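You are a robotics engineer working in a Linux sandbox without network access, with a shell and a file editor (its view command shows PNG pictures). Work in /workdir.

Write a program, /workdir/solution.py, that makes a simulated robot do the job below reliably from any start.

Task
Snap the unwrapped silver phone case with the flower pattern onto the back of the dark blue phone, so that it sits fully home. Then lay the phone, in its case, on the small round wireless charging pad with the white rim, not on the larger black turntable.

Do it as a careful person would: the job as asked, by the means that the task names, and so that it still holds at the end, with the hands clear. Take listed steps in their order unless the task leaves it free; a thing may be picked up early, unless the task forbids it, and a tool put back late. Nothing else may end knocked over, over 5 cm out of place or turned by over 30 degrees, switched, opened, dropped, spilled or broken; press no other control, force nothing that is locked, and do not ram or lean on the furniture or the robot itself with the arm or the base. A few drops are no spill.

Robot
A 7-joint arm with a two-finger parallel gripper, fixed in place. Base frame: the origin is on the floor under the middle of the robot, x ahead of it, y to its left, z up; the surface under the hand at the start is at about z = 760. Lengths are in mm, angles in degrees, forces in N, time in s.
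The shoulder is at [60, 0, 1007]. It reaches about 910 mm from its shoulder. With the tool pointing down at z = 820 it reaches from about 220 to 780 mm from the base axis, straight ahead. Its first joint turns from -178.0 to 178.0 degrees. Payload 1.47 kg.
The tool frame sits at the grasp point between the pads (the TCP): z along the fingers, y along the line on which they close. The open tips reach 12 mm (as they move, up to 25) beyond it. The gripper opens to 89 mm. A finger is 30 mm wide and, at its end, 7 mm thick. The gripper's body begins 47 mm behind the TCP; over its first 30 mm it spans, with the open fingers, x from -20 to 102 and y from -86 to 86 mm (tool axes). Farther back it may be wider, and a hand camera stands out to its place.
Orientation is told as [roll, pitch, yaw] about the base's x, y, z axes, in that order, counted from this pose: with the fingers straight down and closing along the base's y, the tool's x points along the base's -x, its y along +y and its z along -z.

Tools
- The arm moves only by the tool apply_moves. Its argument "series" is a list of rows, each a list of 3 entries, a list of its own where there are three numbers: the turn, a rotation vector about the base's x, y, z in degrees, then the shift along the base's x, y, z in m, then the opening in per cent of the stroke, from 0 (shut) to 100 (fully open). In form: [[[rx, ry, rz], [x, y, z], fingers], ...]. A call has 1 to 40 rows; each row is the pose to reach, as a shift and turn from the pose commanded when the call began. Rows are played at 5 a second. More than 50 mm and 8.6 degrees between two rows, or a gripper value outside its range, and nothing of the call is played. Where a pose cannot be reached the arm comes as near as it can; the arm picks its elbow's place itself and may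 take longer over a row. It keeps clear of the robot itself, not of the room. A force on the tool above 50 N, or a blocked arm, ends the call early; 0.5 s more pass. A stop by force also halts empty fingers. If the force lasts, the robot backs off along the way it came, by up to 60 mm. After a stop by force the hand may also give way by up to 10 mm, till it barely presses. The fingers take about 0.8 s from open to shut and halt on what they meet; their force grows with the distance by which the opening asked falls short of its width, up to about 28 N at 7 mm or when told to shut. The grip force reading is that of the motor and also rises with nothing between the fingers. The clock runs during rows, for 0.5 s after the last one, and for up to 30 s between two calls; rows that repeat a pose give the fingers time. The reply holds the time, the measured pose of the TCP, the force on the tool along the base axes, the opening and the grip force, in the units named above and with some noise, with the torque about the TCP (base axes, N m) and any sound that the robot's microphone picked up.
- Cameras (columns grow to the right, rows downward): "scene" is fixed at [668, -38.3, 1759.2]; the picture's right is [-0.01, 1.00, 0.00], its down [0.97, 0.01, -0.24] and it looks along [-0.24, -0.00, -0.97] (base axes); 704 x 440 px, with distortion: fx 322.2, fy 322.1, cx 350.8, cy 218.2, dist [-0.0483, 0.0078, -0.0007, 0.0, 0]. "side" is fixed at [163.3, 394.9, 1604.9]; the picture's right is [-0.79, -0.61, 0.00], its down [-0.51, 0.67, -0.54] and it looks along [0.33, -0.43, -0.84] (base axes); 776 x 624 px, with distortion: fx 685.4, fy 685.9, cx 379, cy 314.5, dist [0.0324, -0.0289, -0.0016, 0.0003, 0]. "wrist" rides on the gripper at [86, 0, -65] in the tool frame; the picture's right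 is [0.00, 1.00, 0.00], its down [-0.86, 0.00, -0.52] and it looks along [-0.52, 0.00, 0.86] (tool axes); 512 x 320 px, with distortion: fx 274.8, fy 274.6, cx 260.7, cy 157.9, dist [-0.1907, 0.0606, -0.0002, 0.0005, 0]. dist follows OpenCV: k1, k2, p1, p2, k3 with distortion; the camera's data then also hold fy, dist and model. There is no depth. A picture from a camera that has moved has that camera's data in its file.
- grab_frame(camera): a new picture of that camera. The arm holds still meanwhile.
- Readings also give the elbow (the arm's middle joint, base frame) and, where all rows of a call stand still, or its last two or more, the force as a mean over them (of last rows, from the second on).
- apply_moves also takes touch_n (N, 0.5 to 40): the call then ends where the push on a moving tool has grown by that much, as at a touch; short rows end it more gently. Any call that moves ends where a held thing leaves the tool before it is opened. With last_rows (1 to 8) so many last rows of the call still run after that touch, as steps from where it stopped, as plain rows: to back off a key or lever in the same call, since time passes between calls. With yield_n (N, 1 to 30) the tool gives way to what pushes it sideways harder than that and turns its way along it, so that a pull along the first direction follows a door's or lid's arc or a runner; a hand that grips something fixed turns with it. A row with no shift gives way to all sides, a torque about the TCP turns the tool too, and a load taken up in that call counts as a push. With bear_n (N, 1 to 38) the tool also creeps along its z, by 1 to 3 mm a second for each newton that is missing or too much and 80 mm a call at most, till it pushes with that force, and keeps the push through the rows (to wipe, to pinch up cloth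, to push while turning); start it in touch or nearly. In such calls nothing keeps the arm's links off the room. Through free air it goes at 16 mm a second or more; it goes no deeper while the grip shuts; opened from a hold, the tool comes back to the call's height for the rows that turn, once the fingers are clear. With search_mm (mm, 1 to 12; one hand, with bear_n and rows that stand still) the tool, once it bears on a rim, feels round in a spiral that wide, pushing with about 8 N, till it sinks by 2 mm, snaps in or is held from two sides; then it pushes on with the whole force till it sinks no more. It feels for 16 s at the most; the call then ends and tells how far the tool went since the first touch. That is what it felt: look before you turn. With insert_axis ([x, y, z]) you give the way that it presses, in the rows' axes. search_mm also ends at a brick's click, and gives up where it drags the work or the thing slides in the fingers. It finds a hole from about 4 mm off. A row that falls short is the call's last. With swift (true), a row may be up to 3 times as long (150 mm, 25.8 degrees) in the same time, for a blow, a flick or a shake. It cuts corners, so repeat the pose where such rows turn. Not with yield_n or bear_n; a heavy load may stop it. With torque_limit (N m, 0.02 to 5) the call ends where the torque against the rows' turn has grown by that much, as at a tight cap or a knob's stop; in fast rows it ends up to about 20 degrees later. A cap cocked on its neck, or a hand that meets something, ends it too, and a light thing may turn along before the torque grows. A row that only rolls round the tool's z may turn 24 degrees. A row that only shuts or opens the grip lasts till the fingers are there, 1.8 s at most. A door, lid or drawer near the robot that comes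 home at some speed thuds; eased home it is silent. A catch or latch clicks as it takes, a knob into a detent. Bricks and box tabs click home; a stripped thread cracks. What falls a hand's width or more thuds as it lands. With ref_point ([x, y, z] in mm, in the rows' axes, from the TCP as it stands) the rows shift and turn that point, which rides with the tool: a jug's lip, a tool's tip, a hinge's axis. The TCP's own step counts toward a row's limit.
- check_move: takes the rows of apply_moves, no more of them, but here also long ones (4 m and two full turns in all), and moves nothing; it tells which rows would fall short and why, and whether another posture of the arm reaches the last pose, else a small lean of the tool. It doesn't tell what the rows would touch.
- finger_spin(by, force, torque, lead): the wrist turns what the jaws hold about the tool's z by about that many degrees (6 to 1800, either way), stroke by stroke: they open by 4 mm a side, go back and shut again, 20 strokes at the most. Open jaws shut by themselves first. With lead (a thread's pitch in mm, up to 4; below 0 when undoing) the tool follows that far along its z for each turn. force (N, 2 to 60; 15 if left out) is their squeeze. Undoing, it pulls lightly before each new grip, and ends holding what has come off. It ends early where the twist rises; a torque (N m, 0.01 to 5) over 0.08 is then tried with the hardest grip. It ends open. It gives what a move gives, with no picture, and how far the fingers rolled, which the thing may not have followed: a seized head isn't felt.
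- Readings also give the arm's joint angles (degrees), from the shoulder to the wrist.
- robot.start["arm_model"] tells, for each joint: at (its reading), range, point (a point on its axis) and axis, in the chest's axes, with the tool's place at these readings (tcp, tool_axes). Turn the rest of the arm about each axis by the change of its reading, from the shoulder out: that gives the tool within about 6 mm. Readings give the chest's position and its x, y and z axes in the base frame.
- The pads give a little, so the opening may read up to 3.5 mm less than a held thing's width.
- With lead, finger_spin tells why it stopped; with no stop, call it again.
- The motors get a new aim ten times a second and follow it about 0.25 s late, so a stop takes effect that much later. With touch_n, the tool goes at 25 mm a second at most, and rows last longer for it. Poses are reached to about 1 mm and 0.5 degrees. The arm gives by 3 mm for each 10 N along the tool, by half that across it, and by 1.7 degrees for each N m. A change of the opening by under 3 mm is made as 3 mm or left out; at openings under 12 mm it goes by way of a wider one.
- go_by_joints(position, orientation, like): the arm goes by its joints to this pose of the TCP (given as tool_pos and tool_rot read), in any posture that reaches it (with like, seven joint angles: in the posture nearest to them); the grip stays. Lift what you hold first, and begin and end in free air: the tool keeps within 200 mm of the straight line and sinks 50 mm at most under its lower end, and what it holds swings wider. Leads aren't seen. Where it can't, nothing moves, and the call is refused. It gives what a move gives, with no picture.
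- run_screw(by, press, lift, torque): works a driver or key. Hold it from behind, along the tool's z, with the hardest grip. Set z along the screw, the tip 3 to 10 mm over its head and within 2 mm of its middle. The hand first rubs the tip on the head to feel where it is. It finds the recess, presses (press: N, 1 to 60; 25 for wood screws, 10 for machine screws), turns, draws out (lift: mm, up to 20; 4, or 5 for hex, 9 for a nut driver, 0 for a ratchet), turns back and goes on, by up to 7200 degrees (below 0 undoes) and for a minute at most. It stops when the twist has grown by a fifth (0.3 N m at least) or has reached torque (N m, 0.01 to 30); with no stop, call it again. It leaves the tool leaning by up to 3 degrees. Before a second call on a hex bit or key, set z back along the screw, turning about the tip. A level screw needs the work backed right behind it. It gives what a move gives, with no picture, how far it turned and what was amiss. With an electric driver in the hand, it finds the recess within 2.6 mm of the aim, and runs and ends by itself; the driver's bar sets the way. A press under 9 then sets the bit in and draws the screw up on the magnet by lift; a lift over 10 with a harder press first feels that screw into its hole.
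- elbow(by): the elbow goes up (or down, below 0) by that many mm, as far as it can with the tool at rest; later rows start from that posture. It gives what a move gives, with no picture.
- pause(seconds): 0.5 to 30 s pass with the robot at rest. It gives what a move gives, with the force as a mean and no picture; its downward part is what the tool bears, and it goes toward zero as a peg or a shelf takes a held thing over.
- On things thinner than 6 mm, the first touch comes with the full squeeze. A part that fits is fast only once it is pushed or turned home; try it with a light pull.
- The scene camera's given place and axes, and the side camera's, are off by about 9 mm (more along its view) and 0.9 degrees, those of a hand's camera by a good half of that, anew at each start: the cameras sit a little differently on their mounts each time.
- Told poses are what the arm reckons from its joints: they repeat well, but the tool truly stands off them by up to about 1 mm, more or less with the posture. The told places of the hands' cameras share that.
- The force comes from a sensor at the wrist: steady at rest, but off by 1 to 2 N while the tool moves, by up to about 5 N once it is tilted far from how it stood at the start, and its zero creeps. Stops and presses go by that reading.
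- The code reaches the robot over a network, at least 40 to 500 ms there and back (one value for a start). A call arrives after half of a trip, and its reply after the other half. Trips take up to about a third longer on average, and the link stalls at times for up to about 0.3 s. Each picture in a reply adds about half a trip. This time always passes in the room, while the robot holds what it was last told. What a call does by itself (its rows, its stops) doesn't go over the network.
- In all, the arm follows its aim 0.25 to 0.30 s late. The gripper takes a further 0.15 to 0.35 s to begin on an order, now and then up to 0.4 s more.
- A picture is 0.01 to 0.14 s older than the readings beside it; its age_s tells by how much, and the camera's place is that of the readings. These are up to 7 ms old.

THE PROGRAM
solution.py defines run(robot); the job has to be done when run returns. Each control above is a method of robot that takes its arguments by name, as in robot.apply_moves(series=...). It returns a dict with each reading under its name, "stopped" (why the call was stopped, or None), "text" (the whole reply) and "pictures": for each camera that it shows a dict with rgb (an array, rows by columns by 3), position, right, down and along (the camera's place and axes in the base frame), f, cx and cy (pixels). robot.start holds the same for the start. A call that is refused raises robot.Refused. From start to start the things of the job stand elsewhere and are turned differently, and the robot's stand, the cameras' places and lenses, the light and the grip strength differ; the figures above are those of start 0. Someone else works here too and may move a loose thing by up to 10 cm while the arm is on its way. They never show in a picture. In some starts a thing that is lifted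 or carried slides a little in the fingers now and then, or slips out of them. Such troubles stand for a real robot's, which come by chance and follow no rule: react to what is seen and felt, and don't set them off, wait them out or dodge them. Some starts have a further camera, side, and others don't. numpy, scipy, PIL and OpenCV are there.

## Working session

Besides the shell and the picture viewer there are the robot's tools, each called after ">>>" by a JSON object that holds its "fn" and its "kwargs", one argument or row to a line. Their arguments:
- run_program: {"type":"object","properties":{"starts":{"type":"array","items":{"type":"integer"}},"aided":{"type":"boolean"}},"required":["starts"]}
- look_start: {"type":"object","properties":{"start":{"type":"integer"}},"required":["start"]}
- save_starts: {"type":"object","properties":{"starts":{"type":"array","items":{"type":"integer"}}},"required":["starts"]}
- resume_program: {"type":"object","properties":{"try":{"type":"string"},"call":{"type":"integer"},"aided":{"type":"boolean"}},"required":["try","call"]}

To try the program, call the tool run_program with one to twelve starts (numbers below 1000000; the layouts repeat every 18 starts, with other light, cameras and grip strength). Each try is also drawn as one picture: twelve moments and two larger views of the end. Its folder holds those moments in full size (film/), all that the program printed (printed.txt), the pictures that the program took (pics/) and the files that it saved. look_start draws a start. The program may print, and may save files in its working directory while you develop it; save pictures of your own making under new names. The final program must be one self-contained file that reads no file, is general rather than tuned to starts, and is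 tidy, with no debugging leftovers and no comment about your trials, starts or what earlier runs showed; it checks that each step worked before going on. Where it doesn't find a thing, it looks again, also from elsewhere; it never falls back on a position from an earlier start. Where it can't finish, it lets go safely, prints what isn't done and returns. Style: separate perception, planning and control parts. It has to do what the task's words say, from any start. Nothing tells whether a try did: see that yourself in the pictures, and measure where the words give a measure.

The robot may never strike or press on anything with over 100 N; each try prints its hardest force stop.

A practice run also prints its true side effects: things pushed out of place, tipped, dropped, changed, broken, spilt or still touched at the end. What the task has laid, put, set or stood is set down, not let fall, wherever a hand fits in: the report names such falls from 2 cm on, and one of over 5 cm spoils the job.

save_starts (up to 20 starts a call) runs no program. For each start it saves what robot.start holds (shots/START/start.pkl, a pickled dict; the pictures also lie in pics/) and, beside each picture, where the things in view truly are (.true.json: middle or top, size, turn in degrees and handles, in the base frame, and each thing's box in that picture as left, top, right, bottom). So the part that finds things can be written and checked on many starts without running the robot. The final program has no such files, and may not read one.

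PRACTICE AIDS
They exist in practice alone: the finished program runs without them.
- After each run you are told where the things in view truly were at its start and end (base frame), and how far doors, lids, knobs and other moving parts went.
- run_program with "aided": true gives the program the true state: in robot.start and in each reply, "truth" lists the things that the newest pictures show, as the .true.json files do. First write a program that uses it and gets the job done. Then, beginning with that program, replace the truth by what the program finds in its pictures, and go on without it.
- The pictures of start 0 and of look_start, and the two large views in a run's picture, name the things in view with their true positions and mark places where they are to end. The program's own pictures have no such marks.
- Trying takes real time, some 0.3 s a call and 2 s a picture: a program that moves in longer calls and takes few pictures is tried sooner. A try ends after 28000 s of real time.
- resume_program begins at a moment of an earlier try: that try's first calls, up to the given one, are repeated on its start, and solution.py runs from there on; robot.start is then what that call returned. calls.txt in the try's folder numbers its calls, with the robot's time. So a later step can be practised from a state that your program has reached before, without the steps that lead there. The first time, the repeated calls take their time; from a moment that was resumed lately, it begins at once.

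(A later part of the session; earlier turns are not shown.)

View /tmp/m0.png

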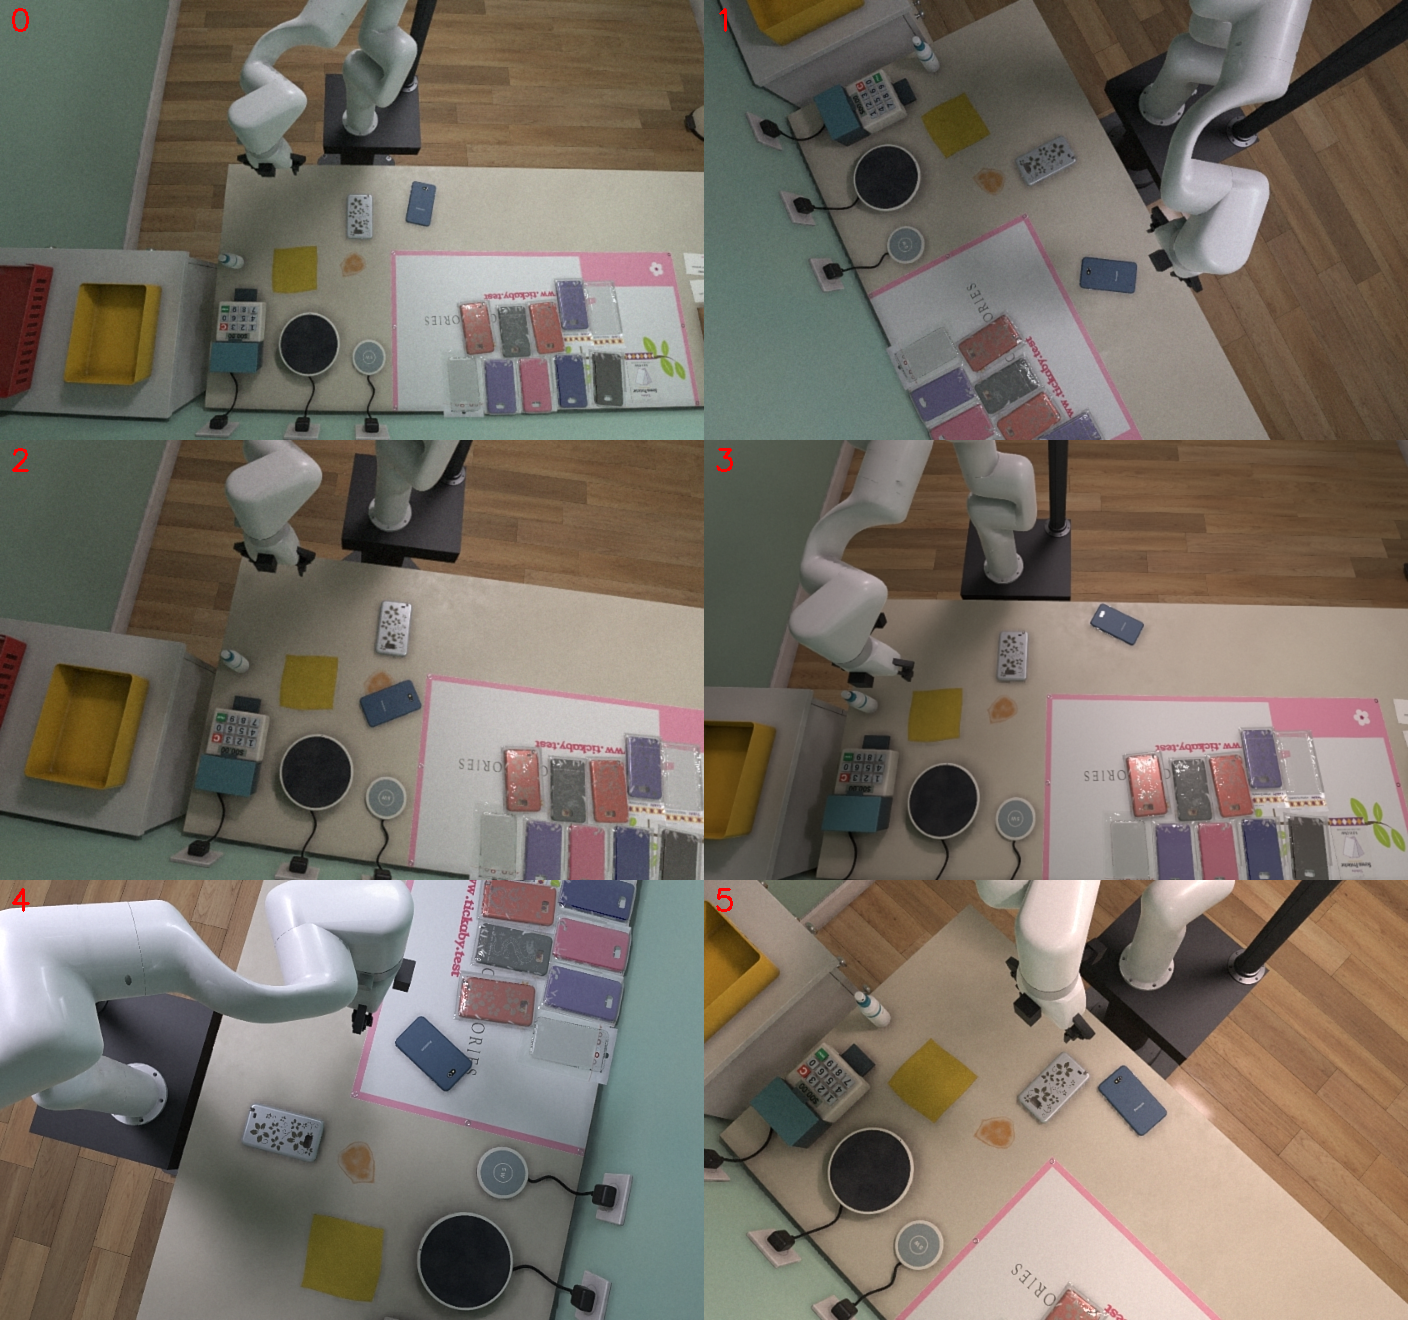

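View /tmp/m1.png

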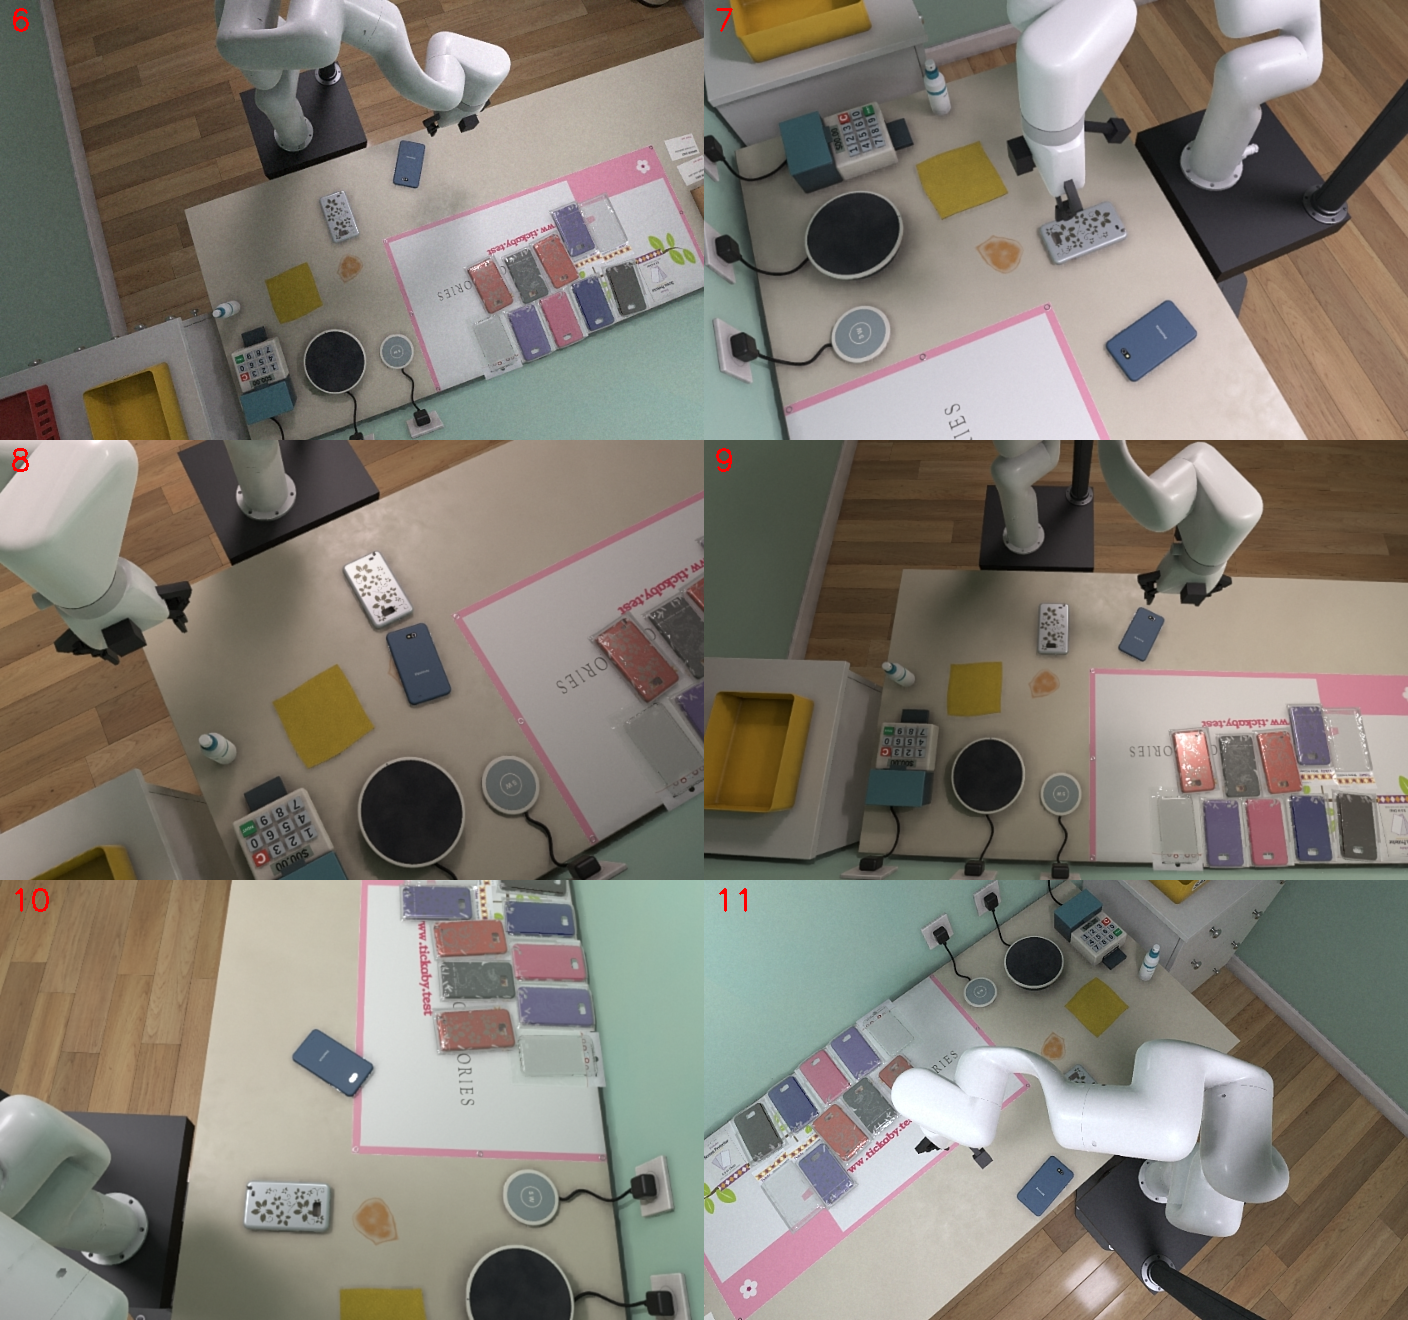

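View /tmp/m2.png

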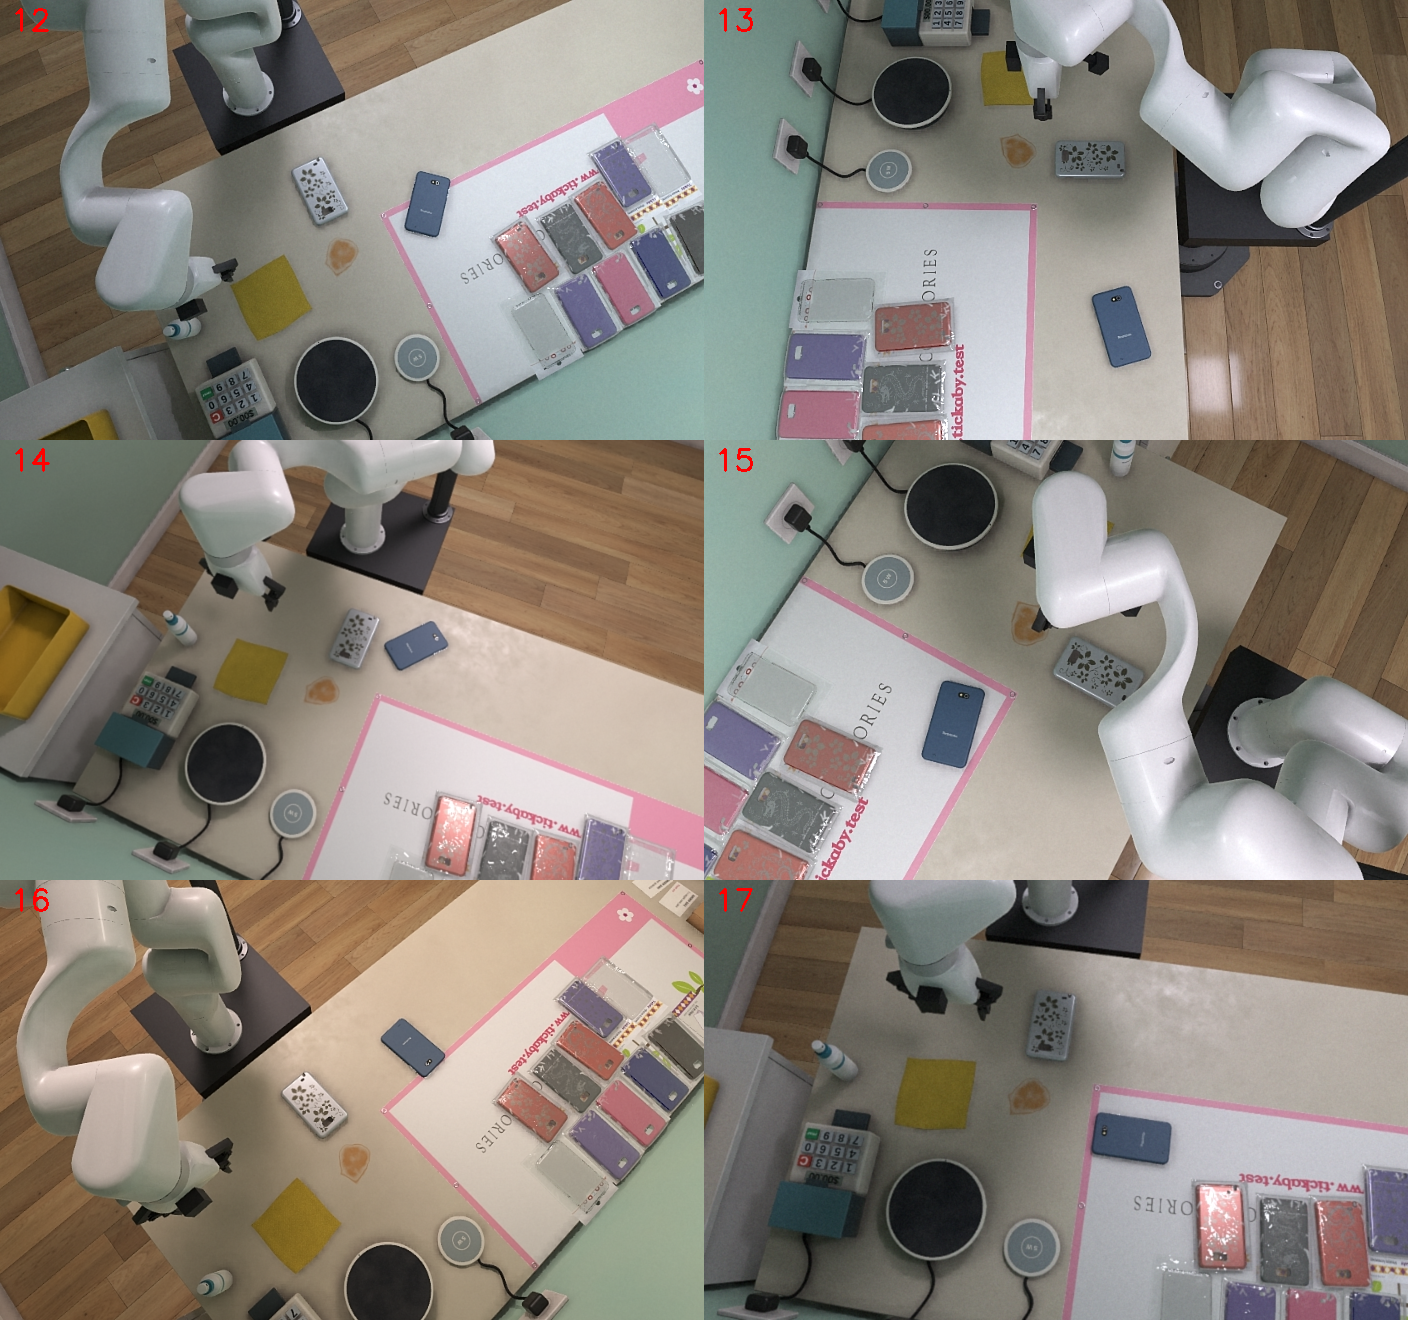

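```bash
cd /workdir; cat > /tmp/a.py <<'E'
import pickle,json,cv2,numpy as np
for i in range(18):
    s=pickle.load(open(f'shots/{i}/start.pkl','rb'))
    w=s['pictures']['wrist']
    print(i,s['tool_pos'],s['joint angles'],s['grip_width'],np.round(w['position']-s['tool_pos'],1),w['f'],w['cx'],w['cy'],w['dist'], s['pictures']['scene']['f'], s['pictures']['side']['f'],s['pictures']['side']['position'],s['pictures']['side']['rgb'].shape)
E
python3 /tmp/a.py
mkdir -p dev
cat > dev/motion.py <<'E'
import numpy as np, pickle
from scipy.spatial.transform import Rotation as Rot
DOWN = np.diag([-1.0, 1.0, -1.0])
def rot_of(rpy): return Rot.from_euler('xyz', rpy, degrees=True).as_matrix() @ DOWN
def rpy_of(R): return Rot.from_matrix(R @ DOWN).as_euler('xyz', degrees=True)
def tool_R(yaw, pitch=0.0):
    return Rot.from_euler('xyz',[0,pitch,yaw],degrees=True).as_matrix() @ DOWN
class Arm:
    def __init__(s, robot):
        s.r=robot; s.last=robot.start; s.grip=100.0; s.log=[]
    @property
    def p(s): return np.array(s.last['tool_pos'],float)
    @property
    def R(s): return rot_of(s.last['tool_rot'])
    def rows(s,p,R=None,grip=None,step=40,astep=8,hold=0,turn=None):
        d=np.array(p,float)-s.p
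        rv=np.zeros(3) if R is None else Rot.from_matrix(R@s.R.T).as_rotvec(degrees=True)
        if grip is not None: s.grip=grip
        n=int(max(1,np.ceil(np.linalg.norm(d)/step),np.ceil(np.linalg.norm(rv)/astep)))
        rows=[[(rv*k/n).tolist(),(d*k/n/1000).tolist(),s.grip] for k in range(1,n+1)]
        return rows+[rows[-1]]*hold
    def move(s,p,R=None,grip=None,step=40,astep=8,hold=0,**kw):
        s.last=s.r.apply_moves(series=s.rows(p,R,grip,step,astep,hold),**kw)
        s.show('move',p)
        return s.last
    def show(s,tag,p=None):
        l=s.last
        print(tag,None if p is None else np.round(p,1),'->',l['tool_pos'],l['tool_rot'],'F',l['ft_force'],'T',l['ft_torque'],'g',l['grip_width'],l['grip_force'],'t',l['clock'],l['stopped'],list(l.get('pictures',{})))
    def joints(s,p,R,like=None):
        kw={} if like is None else dict(like=list(like))
        s.last=s.r.go_by_joints(position=list(map(float,p)),orientation=rpy_of(R).tolist(),**kw); s.show('joints',p); print(s.last['joint angles'])
    def look(s,cam='wrist'):
        s.last=s.r.grab_frame(camera=cam); s.log.append(s.last)
        return s.last['pictures'][cam]
    def save(s,name='log.pkl'):
        pickle.dump([dict(x) for x in s.log],open(name,'wb'))
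E
cat > dev/e1.py <<'E'
def run(robot):
    a=Arm(robot)
    T={t['name']:t for t in robot.start['truth']}
    c=np.array(T['silver flower phone case']['centre']); ph=np.array(T['phone']['centre'])
    a.move([400,-100,970],tool_R(90)); print(a.last['text'])
    a.move([c[0],c[1],950],tool_R(180)); print(a.last['joint angles'])
    a.look(); print(a.last['text'])
    for z in (880,830,790):
        a.move([c[0],c[1],z],tool_R(180)); a.look()
    a.move([c[0],c[1],850],tool_R(180))
    a.move([c[0],c[1],850],tool_R(90)); a.look()
    a.move([c[0],c[1],850],tool_R(180))
    a.move([c[0],c[1],850],tool_R(-90)); a.look()
    a.move([ph[0],ph[1],850],tool_R(168)); a.look()
    a.move([ph[0],ph[1],790],tool_R(168)); a.look()
    a.move([ph[0],ph[1],850],tool_R(168));
    a.move([650,30,880],tool_R(180)); 
    for pitch in (0,10,20,30,40):
        for x in (780,800,825,850):
            print(pitch,x,robot.check_move(series=a.rows([x,30,785],tool_R(180,pitch)))['text'])
    a.move([750,30,880],tool_R(180,30)); a.look(); print(a.last['joint angles'])
    a.save()
E
cat dev/motion.py dev/e1.py > solution.py
```

```text
0 [340.4, -229.0, 968.7] [-44.4, -20.9, 4.7, 137.4, 1.9, 63.4, 139.2] 88.7 [-86.3  -0.1  64.2] 274.8 260.7 157.9 [-0.1907  0.0606 -0.0002  0.0005  0.    ] 322.2 685.4 [ 163.3  394.9 1604.9] (624, 776, 3)
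1 [311.8, 327.6, 1018.1] [51.8, -12.4, 0.6, 121.6, 0.2, 70.8, -127.6] 88.8 [-86.    0.   64.6] 274.8 260.7 157.9 [-0.1907  0.0606 -0.0002  0.0005  0.    ] 399.8 715.8 [ 621.   891.8 1422.1] (624, 776, 3)
2 [369.4, -231.4, 951.8] [-42.0, -15.0, 4.8, 135.1, 1.5, 59.8, 141.9] 88.8 [-86.7  -0.1  64.3] 274.8 260.7 157.9 [-0.1907  0.0606 -0.0002  0.0005  0.    ] 375.8 741.7 [ 842.4  564.3 1401.1] (624, 776, 3)
3 [494.2, -202.2, 971.9] [-8.2, 1.7, -16.9, 114.2, 0.6, 64.1, 154.6] 89.0 [-86.4   0.   64.2] 274.8 260.7 157.9 [-0.1907  0.0606 -0.0002  0.0005  0.    ] 365.3 583.1 [ 431.5  684.2 1590.6] (624, 776, 3)
4 [476.5, 241.1, 989.2] [23.0, 1.4, 7.2, 111.6, -0.2, 67.0, -149.7] 88.8 [-86.3  -0.2  64.3] 274.8 260.7 157.9 [-0.1907  0.0606 -0.0002  0.0005  0.    ] 507.1 848.2 [ 535.1 -602.1 1870.9] (624, 776, 3)
5 [382.8, 3.5, 1057.8] [79.1, -58.8, -46.7, 126.5, -39.0, 99.5, -136.9] 88.7 [-86.1   0.4  64.6] 274.8 260.7 157.9 [-0.1907  0.0606 -0.0002  0.0005  0.    ] 493.3 848.2 [ -75.3  713.2 1845. ] (624, 776, 3)
6 [262.8, 394.0, 957.9] [62.0, -4.4, 0.8, 123.5, 0.1, 60.8, -117.3] 88.8 [-86.1  -0.4  63.6] 274.8 260.7 157.9 [-0.1907  0.0606 -0.0002  0.0005  0.    ] 338.8 629.8 [ 604.5 -532.3 1416.9] (624, 776, 3)
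7 [444.1, 73.5, 1014.7] [87.4, -41.4, -58.9, 124.0, -34.9, 82.1, -138.2] 88.8 [-86.9   0.5  63.7] 274.8 260.7 157.9 [-0.1907  0.0606 -0.0002  0.0005  0.    ] 564.5 758.3 [ 229.1  846.5 1355.3] (624, 776, 3)
8 [407.2, -273.9, 1057.2] [-40.0, -7.3, 1.7, 110.1, 0.2, 77.2, 141.6] 88.7 [-86.4   0.   64.3] 274.8 260.7 157.9 [-0.1907  0.0606 -0.0002  0.0005  0.    ] 540.6 848.2 [  95.1  586.8 1856. ] (624, 776, 3)
9 [410.8, 341.7, 1052.9] [43.4, 1.9, 0.9, 100.5, -0.1, 77.5, -135.8] 88.8 [-86.3   0.   64.2] 274.8 260.7 157.9 [-0.1907  0.0606 -0.0002  0.0005  0.    ] 373.5 737.5 [ 677.9  788.3 1521.8] (624, 776, 3)
10 [473.3, -247.6, 1001.8] [-30.1, 1.1, -0.9, 109.9, 0.0, 68.9, 149.1] 88.9 [-86.3  -0.3  64.1] 274.8 260.7 157.9 [-0.1907  0.0606 -0.0002  0.0005  0.    ] 542.6 665.0 [ 180.4  617.9 1460.4] (624, 776, 3)
11 [439.3, 304.0, 1005.7] [33.6, 1.8, 5.2, 108.4, -0.2, 69.8, -141.0] 88.7 [-86.5   0.2  64.3] 274.8 260.7 157.9 [-0.1907  0.0606 -0.0002  0.0005  0.    ] 385.2 708.9 [ 814.9 -496.5 1437.9] (624, 776, 3)
12 [484.8, -223.0, 959.3] [-11.9, 2.6, -16.0, 115.3, 0.8, 62.3, 151.6] 88.8 [-86.4  -0.4  64.7] 274.8 260.7 157.9 [-0.1907  0.0606 -0.0002  0.0005  0.    ] 430.4 770.9 [ 111.5  546.2 1467.9] (624, 776, 3)
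13 [462.5, 12.3, 975.9] [88.3, 62.6, -114.6, 124.1, 53.9, 92.8, 137.0] 88.8 [-86.2  -0.2  64.5] 274.8 260.7 157.9 [-0.1907  0.0606 -0.0002  0.0005  0.    ] 510.9 848.2 [8.0000e-01 1.1171e+03 1.6336e+03] (624, 776, 3)
14 [454.0, -87.9, 996.3] [-99.7, -50.5, 64.7, 122.7, 44.2, 86.3, 129.8] 88.8 [-85.9   0.   64.8] 274.8 260.7 157.9 [-0.1907  0.0606 -0.0002  0.0005  0.    ] 413.4 633.4 [ 422.1  713.8 1510.6] (624, 776, 3)
15 [462.9, 9.1, 979.7] [87.4, 63.2, -115.1, 123.6, 54.1, 93.7, 136.5] 88.9 [-86.3   0.1  64.4] 274.8 260.7 157.9 [-0.1907  0.0606 -0.0002  0.0005  0.    ] 564.5 793.3 [ 526.6  802.4 1472.1] (624, 776, 3)
16 [414.4, -205.6, 1018.2] [-40.5, -13.3, 9.4, 122.3, 2.3, 70.8, 147.6] 88.8 [-86.8  -0.8  64.3] 274.8 260.7 157.9 [-0.1907  0.0606 -0.0002  0.0005  0.    ] 430.9 715.7 [ 816.7  544.3 1512.9] (624, 776, 3)
17 [454.3, -89.7, 972.2] [-101.6, -53.8, 67.0, 125.3, 48.2, 85.2, 127.3] 88.9 [-86.6  -0.2  64.5] 274.8 260.7 157.9 [-0.1907  0.0606 -0.0002  0.0005  0.    ] 495.7 848.2 [ 797.1  737.6 1364.6] (624, 776, 3)
```

>>> {"fn": "run_program", "kwargs": {
  "starts": [0],
  "aided": true
}}

```text
start 0: the program crashed; ended at 7 s after 3 calls; force stops 0; side effects: none; picture: runs/002_start0/film.png
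truly, at the start (base frame, mm): phone middle [374.0, 202.0, 765.0], turned 78.0 degrees; charging pad top [850.0, 30.0, 769.0], turned -90.0 degrees; spray pump middle [575.0, -385.0, 891.0], slid to -0.0 (shut 0.0, open 6.0); silver flower phone case middle [420.0, 0.0, 766.0], turned -90.0 degrees; screen cleaner spray middle [575.0, -385.0, 819.0], turned -90.0 degrees; microfibre cloth middle [594.0, -202.0, 761.0], its own corners [[518.0, -136.0, 761.0], [529.0, -274.0, 761.0], [666.0, -267.0, 761.0], [655.0, -130.0, 761.0]], 100% lying open; printer 7 key middle [716.0, -308.0, 813.0], slid to -0.0 (shut 0.0, open 2.0); printer 8 key middle [716.0, -336.0, 813.0], slid to -0.0 (shut 0.0, open 2.0); printer 9 key middle [716.0, -364.0, 813.0], slid to -0.0 (shut 0.0, open 2.0); printer 4 key middle [741.0, -308.0, 813.0], slid to -0.0 (shut 0.0, open 2.0); printer print key middle [716.0, -392.0, 813.0], slid to -0.0 (shut 0.0, open 2.0); printer 5 key middle [741.0, -336.0, 813.0], slid to -0.0 (shut 0.0, open 2.0); turntable power key middle [732.0, -145.0, 776.0], slid to -0.0 (shut 0.0, open 2.0)
truly, at the end (base frame, mm): phone middle [374.0, 202.0, 765.0], turned 78.0 degrees; charging pad top [850.0, 30.0, 769.0], turned -90.0 degrees; silver flower phone case middle [420.0, 0.0, 766.0], turned -90.0 degrees; microfibre cloth middle [594.0, -202.0, 761.0], its own corners [[518.0, -136.0, 761.0], [529.0, -274.0, 761.0], [666.0, -267.0, 761.0], [655.0, -130.0, 761.0]], 100% lying open; turntable power key middle [732.0, -145.0, 776.0], slid to -0.0 (shut 0.0, open 2.0); spray pump middle [575.0, -385.0, 891.0], slid to -0.0 (shut 0.0, open 6.0); screen cleaner spray middle [575.0, -385.0, 819.0], turned -90.0 degrees; turntable platter middle [810.0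, -145.0, 796.0], turned to -0.0 degrees (shut 0.0, open 360.0); printer 7 key middle [716.0, -308.0, 813.0], slid to -0.0 (shut 0.0, open 2.0)
truly, parts that move: spray pump slides from 0 (shut) to 6 (open) mm: -0 at the start, -0 to -0 on the way, -0 at the end; printer 7 key slides from 0 (shut) to 2 (open) mm: -0 at the start, -0 to -0 on the way, -0 at the end; printer 8 key slides from 0 (shut) to 2 (open) mm: -0 at the start, -0 to -0 on the way, -0 at the end; printer 9 key slides from 0 (shut) to 2 (open) mm: -0 at the start, -0 to -0 on the way, -0 at the end; printer 4 key slides from 0 (shut) to 2 (open) mm: -0 at the start, -0 to -0 on the way, -0 at the end; printer print key slides from 0 (shut) to 2 (open) mm: -0 at the start, -0 to -0 on the way, -0 at the end; printer 5 key slides from 0 (shut) to 2 (open) mm: -0 at the start, -0 to -0 on the way, -0 at the end; turntable power key slides from 0 (shut) to 2 (open) mm: -0 at the start, -0 to -0 on the way, -0 at the end
move [ 400 -100  970] -> [400.5, -100.2, 970.2] [0.2, 0.2, 90.2] F [0.4, -0.1, 0.4] T [0.02, 0.05, 0.0] g 88.7 0.0 t 3.1 None []
clock: 3.1
tool_pos: [400.5, -100.2, 970.2]
tool_rot: [0.2, 0.2, 90.2]
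ft_force: [0.4, -0.1, 0.4]
ft_torque: [0.02, 0.05, 0.0]
grip_width: 88.7
grip_force: 0.0
joint angles: [-21.4, -22.3, 4.7, 138.3, 1.7, 64.1, 71.9]
elbow: [3.0, 27.1, 1298.2]
joints allow a turn about the tool's z of: [110.0, -310.0]
chest position: [0.1, 0.0, 1007.0]
chest axes: [[1.0, 0.0, 0.0], [0.0, 1.0, 0.0], [0.0, 0.0, 1.0]]
move [420.   0. 950.] -> [419.5, -0.1, 949.3] [-0.3, -0.2, 179.9] F [-0.2, -0.7, 0.4] T [0.09, -0.03, -0.01] g 88.7 0.0 t 6.2 None []
[-1.1, -20.0, 0.9, 140.0, 0.7, 60.3, -0.6]
taken
Traceback (most recent call last):
  File "solution.py", line 45, in run
    a.move([c[0],c[1],z],tool_R(180)); a.look()
    ~~~~~~^^^^^^^^^^^^^^^^^^^^^^^^^^^
  File "solution.py", line 23, in move
    s.last=s.r.apply_moves(series=s.rows(p,R,grip,step,astep,hold),**kw)
                                  ~~~~~~^^^^^^^^^^^^^^^^^^^^^^^^^^
  File "solution.py", line 16, in rows
    d=np.array(p,float)-s.p
                        ^^^
  File "solution.py", line 12, in p
    def p(s): return np.array(s.last['tool_pos'],float)
                              ~~~~~~^^^^^^^^^^^^
KeyError: 'tool_pos'
```

```bash
cd /workdir; python3 - <<'E'
s=open('dev/motion.py').read()
s=s.replace("""        s.last=s.r.grab_frame(camera=cam); s.log.append(s.last)
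        return s.last['pictures'][cam]""","""        g=s.r.grab_frame(camera=cam); d=dict(s.last); d['pictures']=g['pictures']; d['truth']=g.get('truth'); s.log.append(d)
        return g['pictures'][cam]""")
open('dev/motion.py','w').write(s)
E
cat dev/motion.py dev/e1.py > solution.py
```

```text
(no output)
```

>>> {"fn": "run_program", "kwargs": {
  "starts": [0],
  "aided": true
}}

```text
start 0: the program ran to its end; ended at 38 s after 43 calls; force stops 0; side effects: none; picture: runs/003_start0/film.png
truly, at the start (base frame, mm): phone middle [374.0, 202.0, 765.0], turned 78.0 degrees; charging pad top [850.0, 30.0, 769.0], turned -90.0 degrees; spray pump middle [575.0, -385.0, 891.0], slid to -0.0 (shut 0.0, open 6.0); silver flower phone case middle [420.0, 0.0, 766.0], turned -90.0 degrees; screen cleaner spray middle [575.0, -385.0, 819.0], turned -90.0 degrees; microfibre cloth middle [594.0, -202.0, 761.0], its own corners [[518.0, -136.0, 761.0], [529.0, -274.0, 761.0], [666.0, -267.0, 761.0], [655.0, -130.0, 761.0]], 100% lying open; printer 7 key middle [716.0, -308.0, 813.0], slid to -0.0 (shut 0.0, open 2.0); printer 8 key middle [716.0, -336.0, 813.0], slid to -0.0 (shut 0.0, open 2.0); printer 9 key middle [716.0, -364.0, 813.0], slid to -0.0 (shut 0.0, open 2.0); printer 4 key middle [741.0, -308.0, 813.0], slid to -0.0 (shut 0.0, open 2.0); printer print key middle [716.0, -392.0, 813.0], slid to -0.0 (shut 0.0, open 2.0); printer 5 key middle [741.0, -336.0, 813.0], slid to -0.0 (shut 0.0, open 2.0); turntable power key middle [732.0, -145.0, 776.0], slid to -0.0 (shut 0.0, open 2.0)
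truly, at the end (base frame, mm): phone middle [374.0, 202.0, 765.0], turned 78.0 degrees; charging pad top [850.0, 30.0, 769.0], turned -90.0 degrees; wireless charging pad middle [850.0, 30.0, 764.0], turned -90.0 degrees; turntable platter middle [810.0, -145.0, 796.0], turned to -0.0 degrees (shut 0.0, open 360.0); turntable power key middle [732.0, -145.0, 776.0], slid to -0.0 (shut 0.0, open 2.0); display turntable middle [810.0, -145.0, 775.0], turned -90.0 degrees; wireless charging pad cord middle [965.0, 32.0, 786.0]; wireless charging pad plug middle [1004.0, 30.0, 880.0], turned -90.0 degrees; display turntable cord middle [961.0, -142.0, 785.0]; display turntable plug middle [1004.0, -145.0, 880.0], turned -90.0 degrees; microfibre cloth middle [594.0, -202.0, 761.0], its own corners [[518.0, -136.0, 761.0], [529.0, -274.0, 761.0], [666.0, -267.0, 761.0], [655.0, -130.0, 761.0]], 100% lying open; printer 4 key middle [741.0, -308.0, 813.0], slid to -0.0 (shut 0.0, open 2.0); printer 1 key middle [766.0, -308.0, 813.0], slid to -0.0 (shut 0.0, open 2.0); red flower phone case middle [766.0, 358.0, 767.0], turned -84.0 degrees; printer 7 key middle [716.0, -308.0, 813.0], slid to -0.0 (shut 0.0, open 2.0); clear argyle phone case middle [925.0, 309.0, 766.0], turned -88.0 degrees
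truly, parts that move: spray pump slides from 0 (shut) to 6 (open) mm: -0 at the start, -0 to -0 on the way, -0 at the end; printer 7 key slides from 0 (shut) to 2 (open) mm: -0 at the start, -0 to -0 on the way, -0 at the end; printer 8 key slides from 0 (shut) to 2 (open) mm: -0 at the start, -0 to -0 on the way, -0 at the end; printer 9 key slides from 0 (shut) to 2 (open) mm: -0 at the start, -0 to -0 on the way, -0 at the end; printer 4 key slides from 0 (shut) to 2 (open) mm: -0 at the start, -0 to -0 on the way, -0 at the end; printer print key slides from 0 (shut) to 2 (open) mm: -0 at the start, -0 to -0 on the way, -0 at the end; printer 5 key slides from 0 (shut) to 2 (open) mm: -0 at the start, -0 to -0 on the way, -0 at the end; turntable power key slides from 0 (shut) to 2 (open) mm: -0 at the start, -0 to -0 on the way, -0 at the end
] T [0.04, 0.06, -0.01] g 88.7 0.0 t 11.9 None []
move [420.   0. 850.] -> [419.9, -0.5, 849.9] [0.0, -0.1, 89.7] F [0.0, -0.1, 0.4] T [0.01, 0.01, 0.0] g 88.7 0.0 t 15.0 None []
move [420.   0. 850.] -> [420.1, 0.8, 849.8] [0.2, -0.1, 179.9] F [-0.1, -0.1, 0.3] T [0.01, -0.02, 0.0] g 88.7 0.1 t 18.6 None []
move [420.   0. 850.] -> [420.2, -0.0, 849.7] [-0.1, -0.1, -89.8] F [0.0, -0.2, 0.2] T [0.03, 0.0, 0.0] g 88.7 0.0 t 21.8 None []
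move [374. 202. 850.] -> [374.2, 202.4, 850.9] [-0.1, 0.1, 167.9] F [0.2, -0.1, 0.2] T [0.03, 0.03, 0.0] g 88.7 0.1 t 25.4 None []
move [374. 202. 790.] -> [373.9, 201.5, 789.6] [0.0, 0.0, 168.1] F [0.1, 0.0, 0.8] T [0.0, 0.01, 0.0] g 88.7 0.1 t 26.9 None []
move [374. 202. 850.] -> [374.2, 202.3, 850.6] [-0.2, 0.2, 168.1] F [-0.2, -0.1, 0.5] T [0.01, -0.03, 0.0] g 88.7 0.1 t 28.6 None []
move [650  30 880] -> [650.1, 29.7, 879.4] [0.0, -0.3, 179.8] F [-0.2, 0.1, 0.1] T [-0.01, -0.03, -0.01] g 88.7 0.0 t 31.1 None []
0 780 every row is in reach
0 800 would fall short: row 5 (row 5: the arm is stretched; short by 17.0 mm and 0.0 degrees; no clear posture reaches the last pose from here; it does with the tool turned by [0.0, -15.0, 0.0] degrees about the base axes)
0 825 would fall short: row 4, 5 (row 4: the arm is stretched; short by 8.0 mm and 0.0 degrees; no clear posture reaches the last pose from here; it does with the tool turned by [0.0, -30.0, 0.0] degrees about the base axes)
0 850 would fall short: row 5, 6 (row 5: the arm is stretched; short by 38.0 mm and 0.0 degrees; no clear posture reaches the last pose from here; it does with the tool turned by [0.0, -30.0, 0.0] degrees about the base axes)
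10 780 every row is in reach
10 800 every row is in reach
10 825 every row is in reach
10 850 would fall short: row 6 (row 6: the arm is stretched; short by 32.0 mm and 1.0 degrees; no clear posture reaches the last pose from here; it does with the tool turned by [0.0, -30.0, 0.0] degrees about the base axes)
20 780 every row is in reach
20 800 every row is in reach
20 825 every row is in reach
20 850 every row is in reach
30 780 every row is in reach
30 800 every row is in reach
30 825 every row is in reach
30 850 every row is in reach
40 780 every row is in reach
40 800 every row is in reach
40 825 every row is in reach
40 850 every row is in reach
move [750  30 880] -> [749.5, 30.3, 880.1] [0.2, 30.0, -180.0] F [-0.4, -0.2, -0.1] T [0.02, -0.06, 0.02] g 88.7 0.1 t 37.4 None []
[-1.7, 31.3, 4.5, 101.2, -10.6, 17.9, 10.8]
```

```bash
cd /workdir; ls runs/003_start0 runs/003_start0/pics; cat > dev/mont.py <<'E'
import sys,cv2,numpy as np
def mont(files,out,cols=2,scale=1.5):
    ims=[cv2.resize(cv2.imread(f) if isinstance(f,str) else f,None,fx=scale,fy=scale,interpolation=cv2.INTER_CUBIC) for f in files]
    h=max(i.shape[0] for i in ims); w=max(i.shape[1] for i in ims)
    ims=[cv2.copyMakeBorder(i,0,h-i.shape[0],0,w-i.shape[1],0) for i in ims]
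    while len(ims)%cols: ims.append(np.zeros_like(ims[0]))
    cv2.imwrite(out,np.vstack([np.hstack(ims[r:r+cols]) for r in range(0,len(ims),cols)]))
if __name__=='__main__': mont(sys.argv[4:],sys.argv[1],int(sys.argv[2]),float(sys.argv[3]))
E
python3 dev/mont.py /tmp/m.png 2 1.5 $(ls runs/003_start0/pics/*wrist.png | tail -9)
```

```text
runs/003_start0:
calls.txt
film
film.png
log.pkl
pics
printed.txt
solution.py

runs/003_start0/pics:
000_scene.json
000_scene.png
000_side.json
000_side.png
000_wrist.json
000_wrist.png
004_wrist.json
004_wrist.png
006_wrist.json
006_wrist.png
008_wrist.json
008_wrist.png
010_wrist.json
010_wrist.png
014_wrist.json
014_wrist.png
018_wrist.json
018_wrist.png
021_wrist.json
021_wrist.png
023_wrist.json
023_wrist.png
049_wrist.json
049_wrist.png
```

View /tmp/m.png

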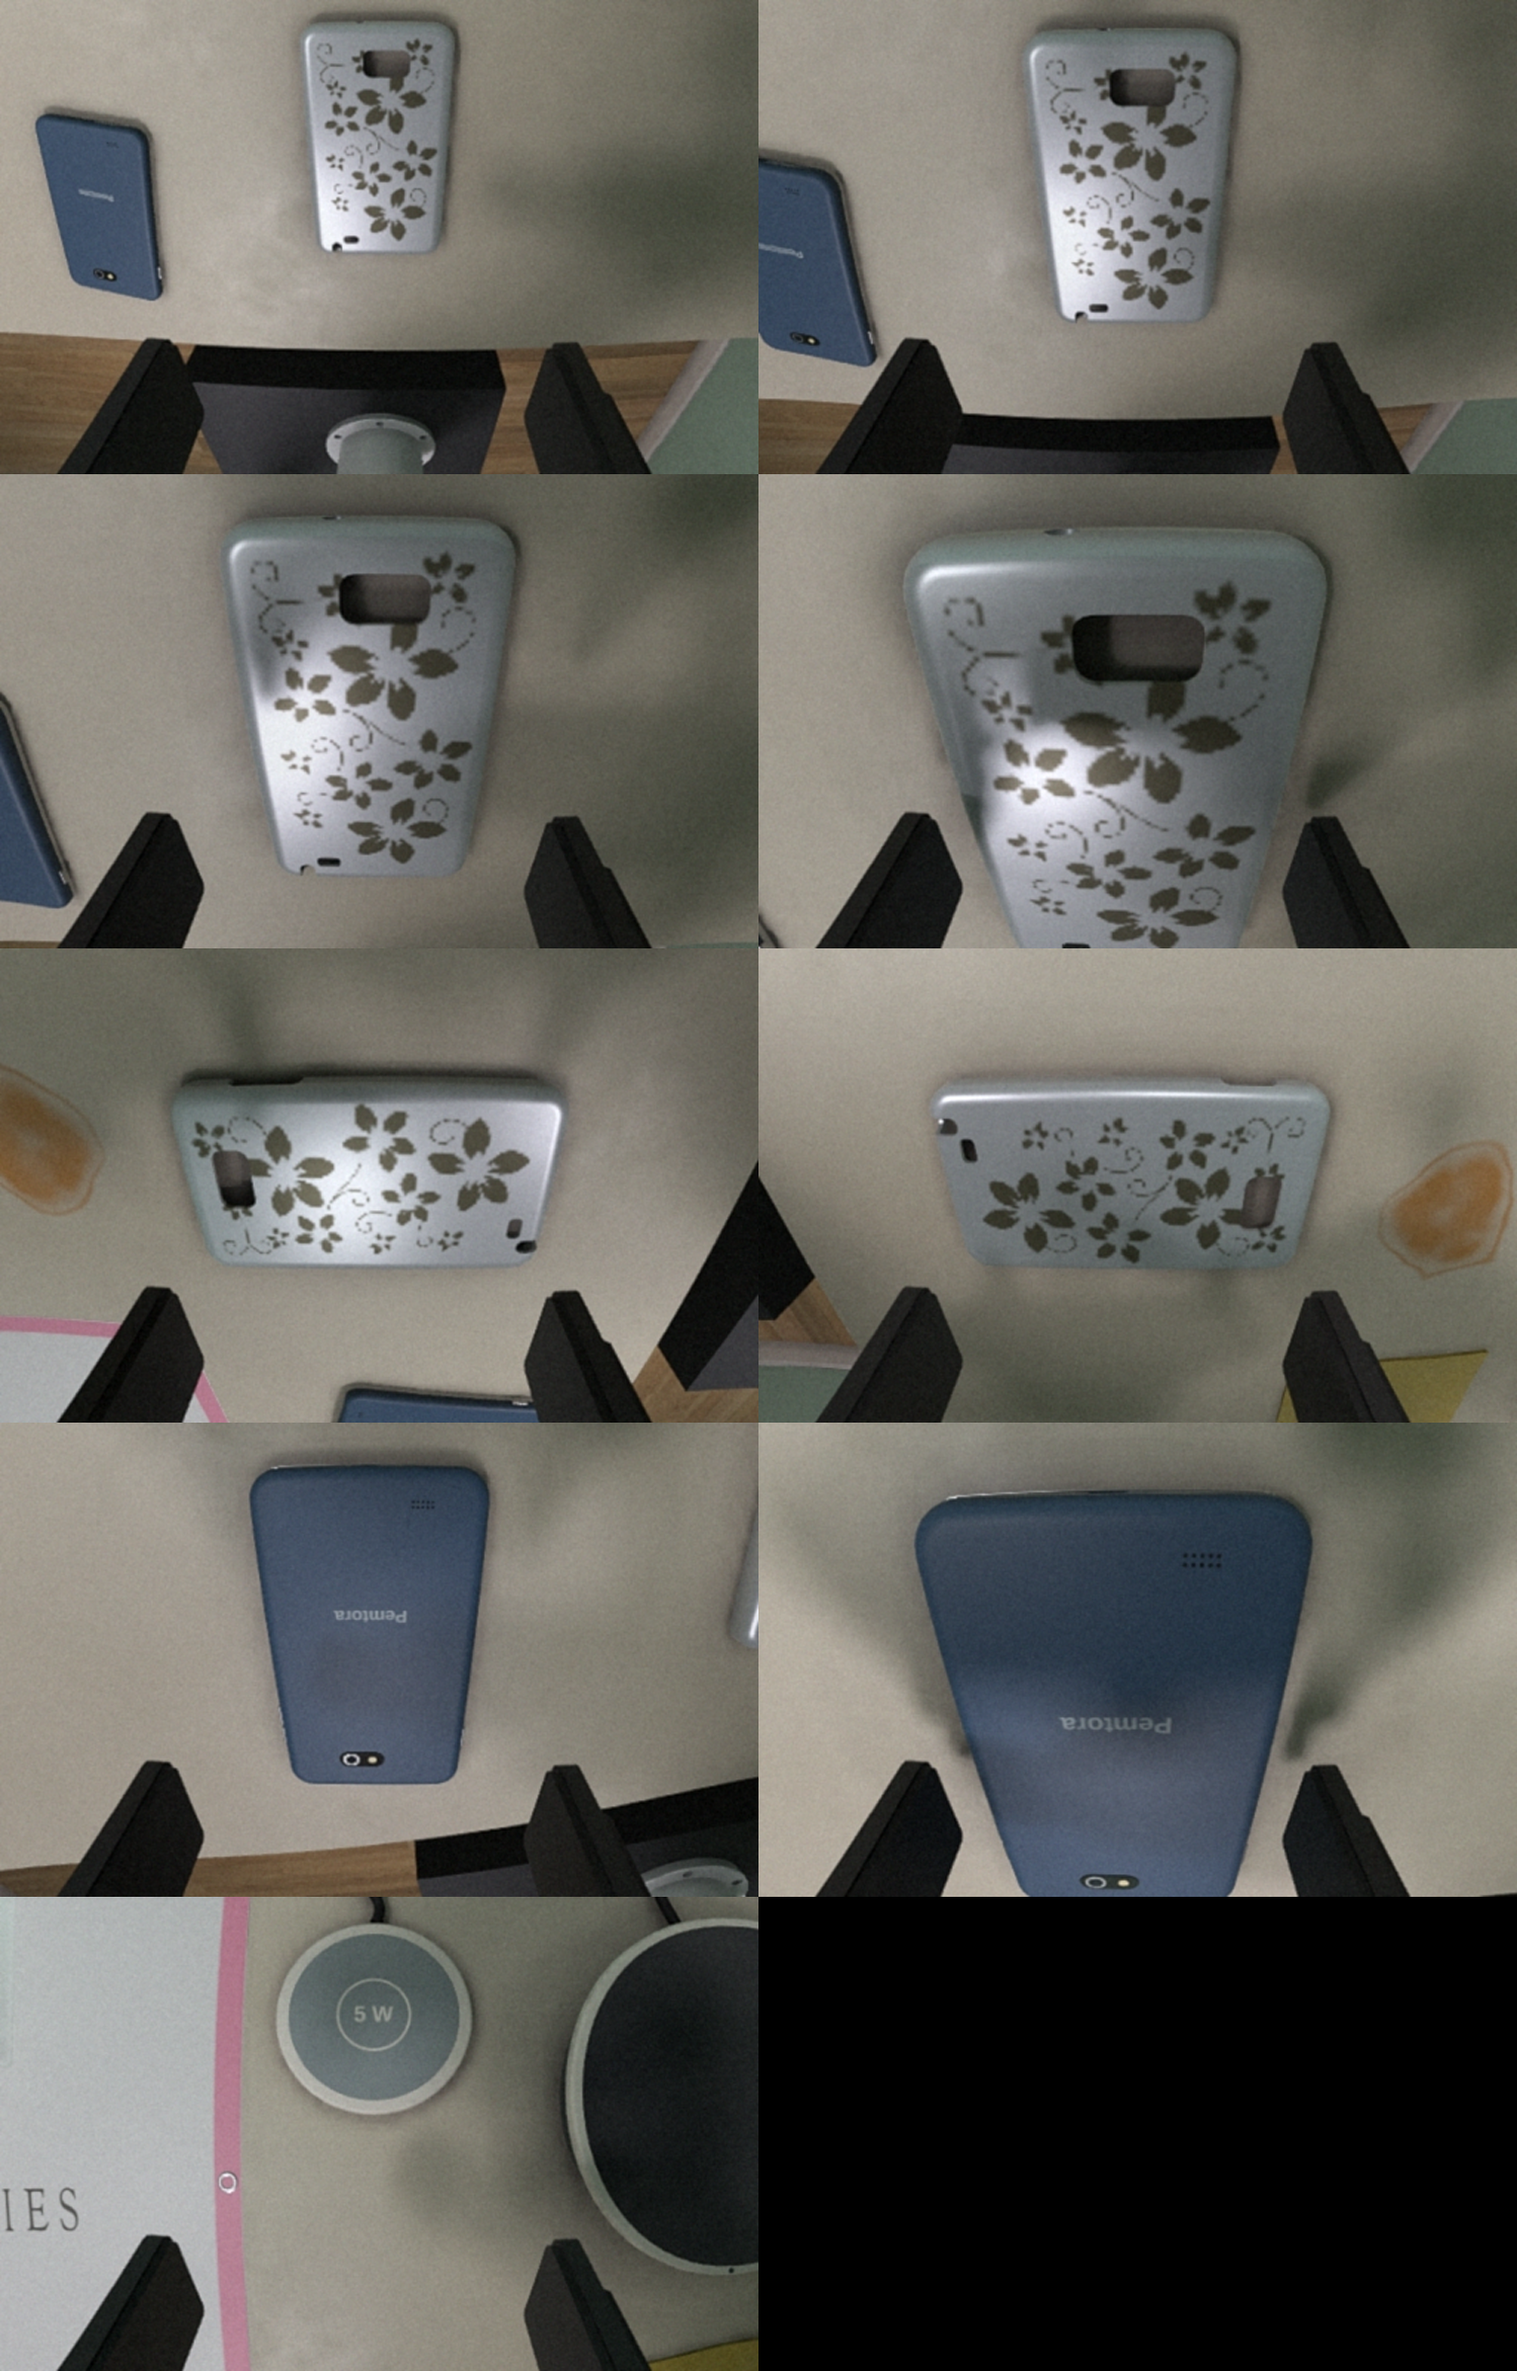

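```bash
cd /workdir; cat > dev/e2.py <<'E'
def run(robot):
    a=Arm(robot)
    p=a.p; 
    j7=robot.start['joint angles'][6]
    y=90 if j7>0 else -90
    a.move([400,p[1]*0.5,1000],tool_R(y))
    a.move([400,50,1000],tool_R(180)); print(a.last['joint angles'])
    a.look()
    T={t['name']:t for t in robot.start['truth']+a.log[-1]['truth']}
    c=np.array(T['silver flower phone case']['centre']); ph=np.array(T['phone']['centre']); py=T['phone']['yaw']
    for z,yaw,pitch in ((900,180,0),(830,180,0),(850,-95,0),(850,180,25),(850,95,0),(795,180,0)):
        a.move([c[0],c[1],max(z,830)],tool_R(yaw,pitch))
        if z<830: a.move([c[0],c[1],z],tool_R(yaw,pitch))
        a.look()
    a.move([c[0],c[1],870],tool_R(180))
    az=np.degrees(np.arctan2(ph[1],ph[0]-60))
    for d in (0,-80,0,80):
        a.move([ph[0],ph[1],850],tool_R(180+az+d));
        a.look()
    a.move([ph[0],ph[1],870],tool_R(180+az));
    pad=T['charging pad']['top']
    a.move([pad[0]-60,pad[1],880],tool_R(180,25)); a.look()
    a.look('scene')
    a.save()
E
sed -i 's/    def show(s,tag,p=None):/    def show(s,tag,p=None):\n        if QUIET: return/; s/^DOWN =/QUIET=True\nDOWN =/' dev/motion.py
cat dev/motion.py dev/e2.py > solution.py
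```

```text
(no output)
```

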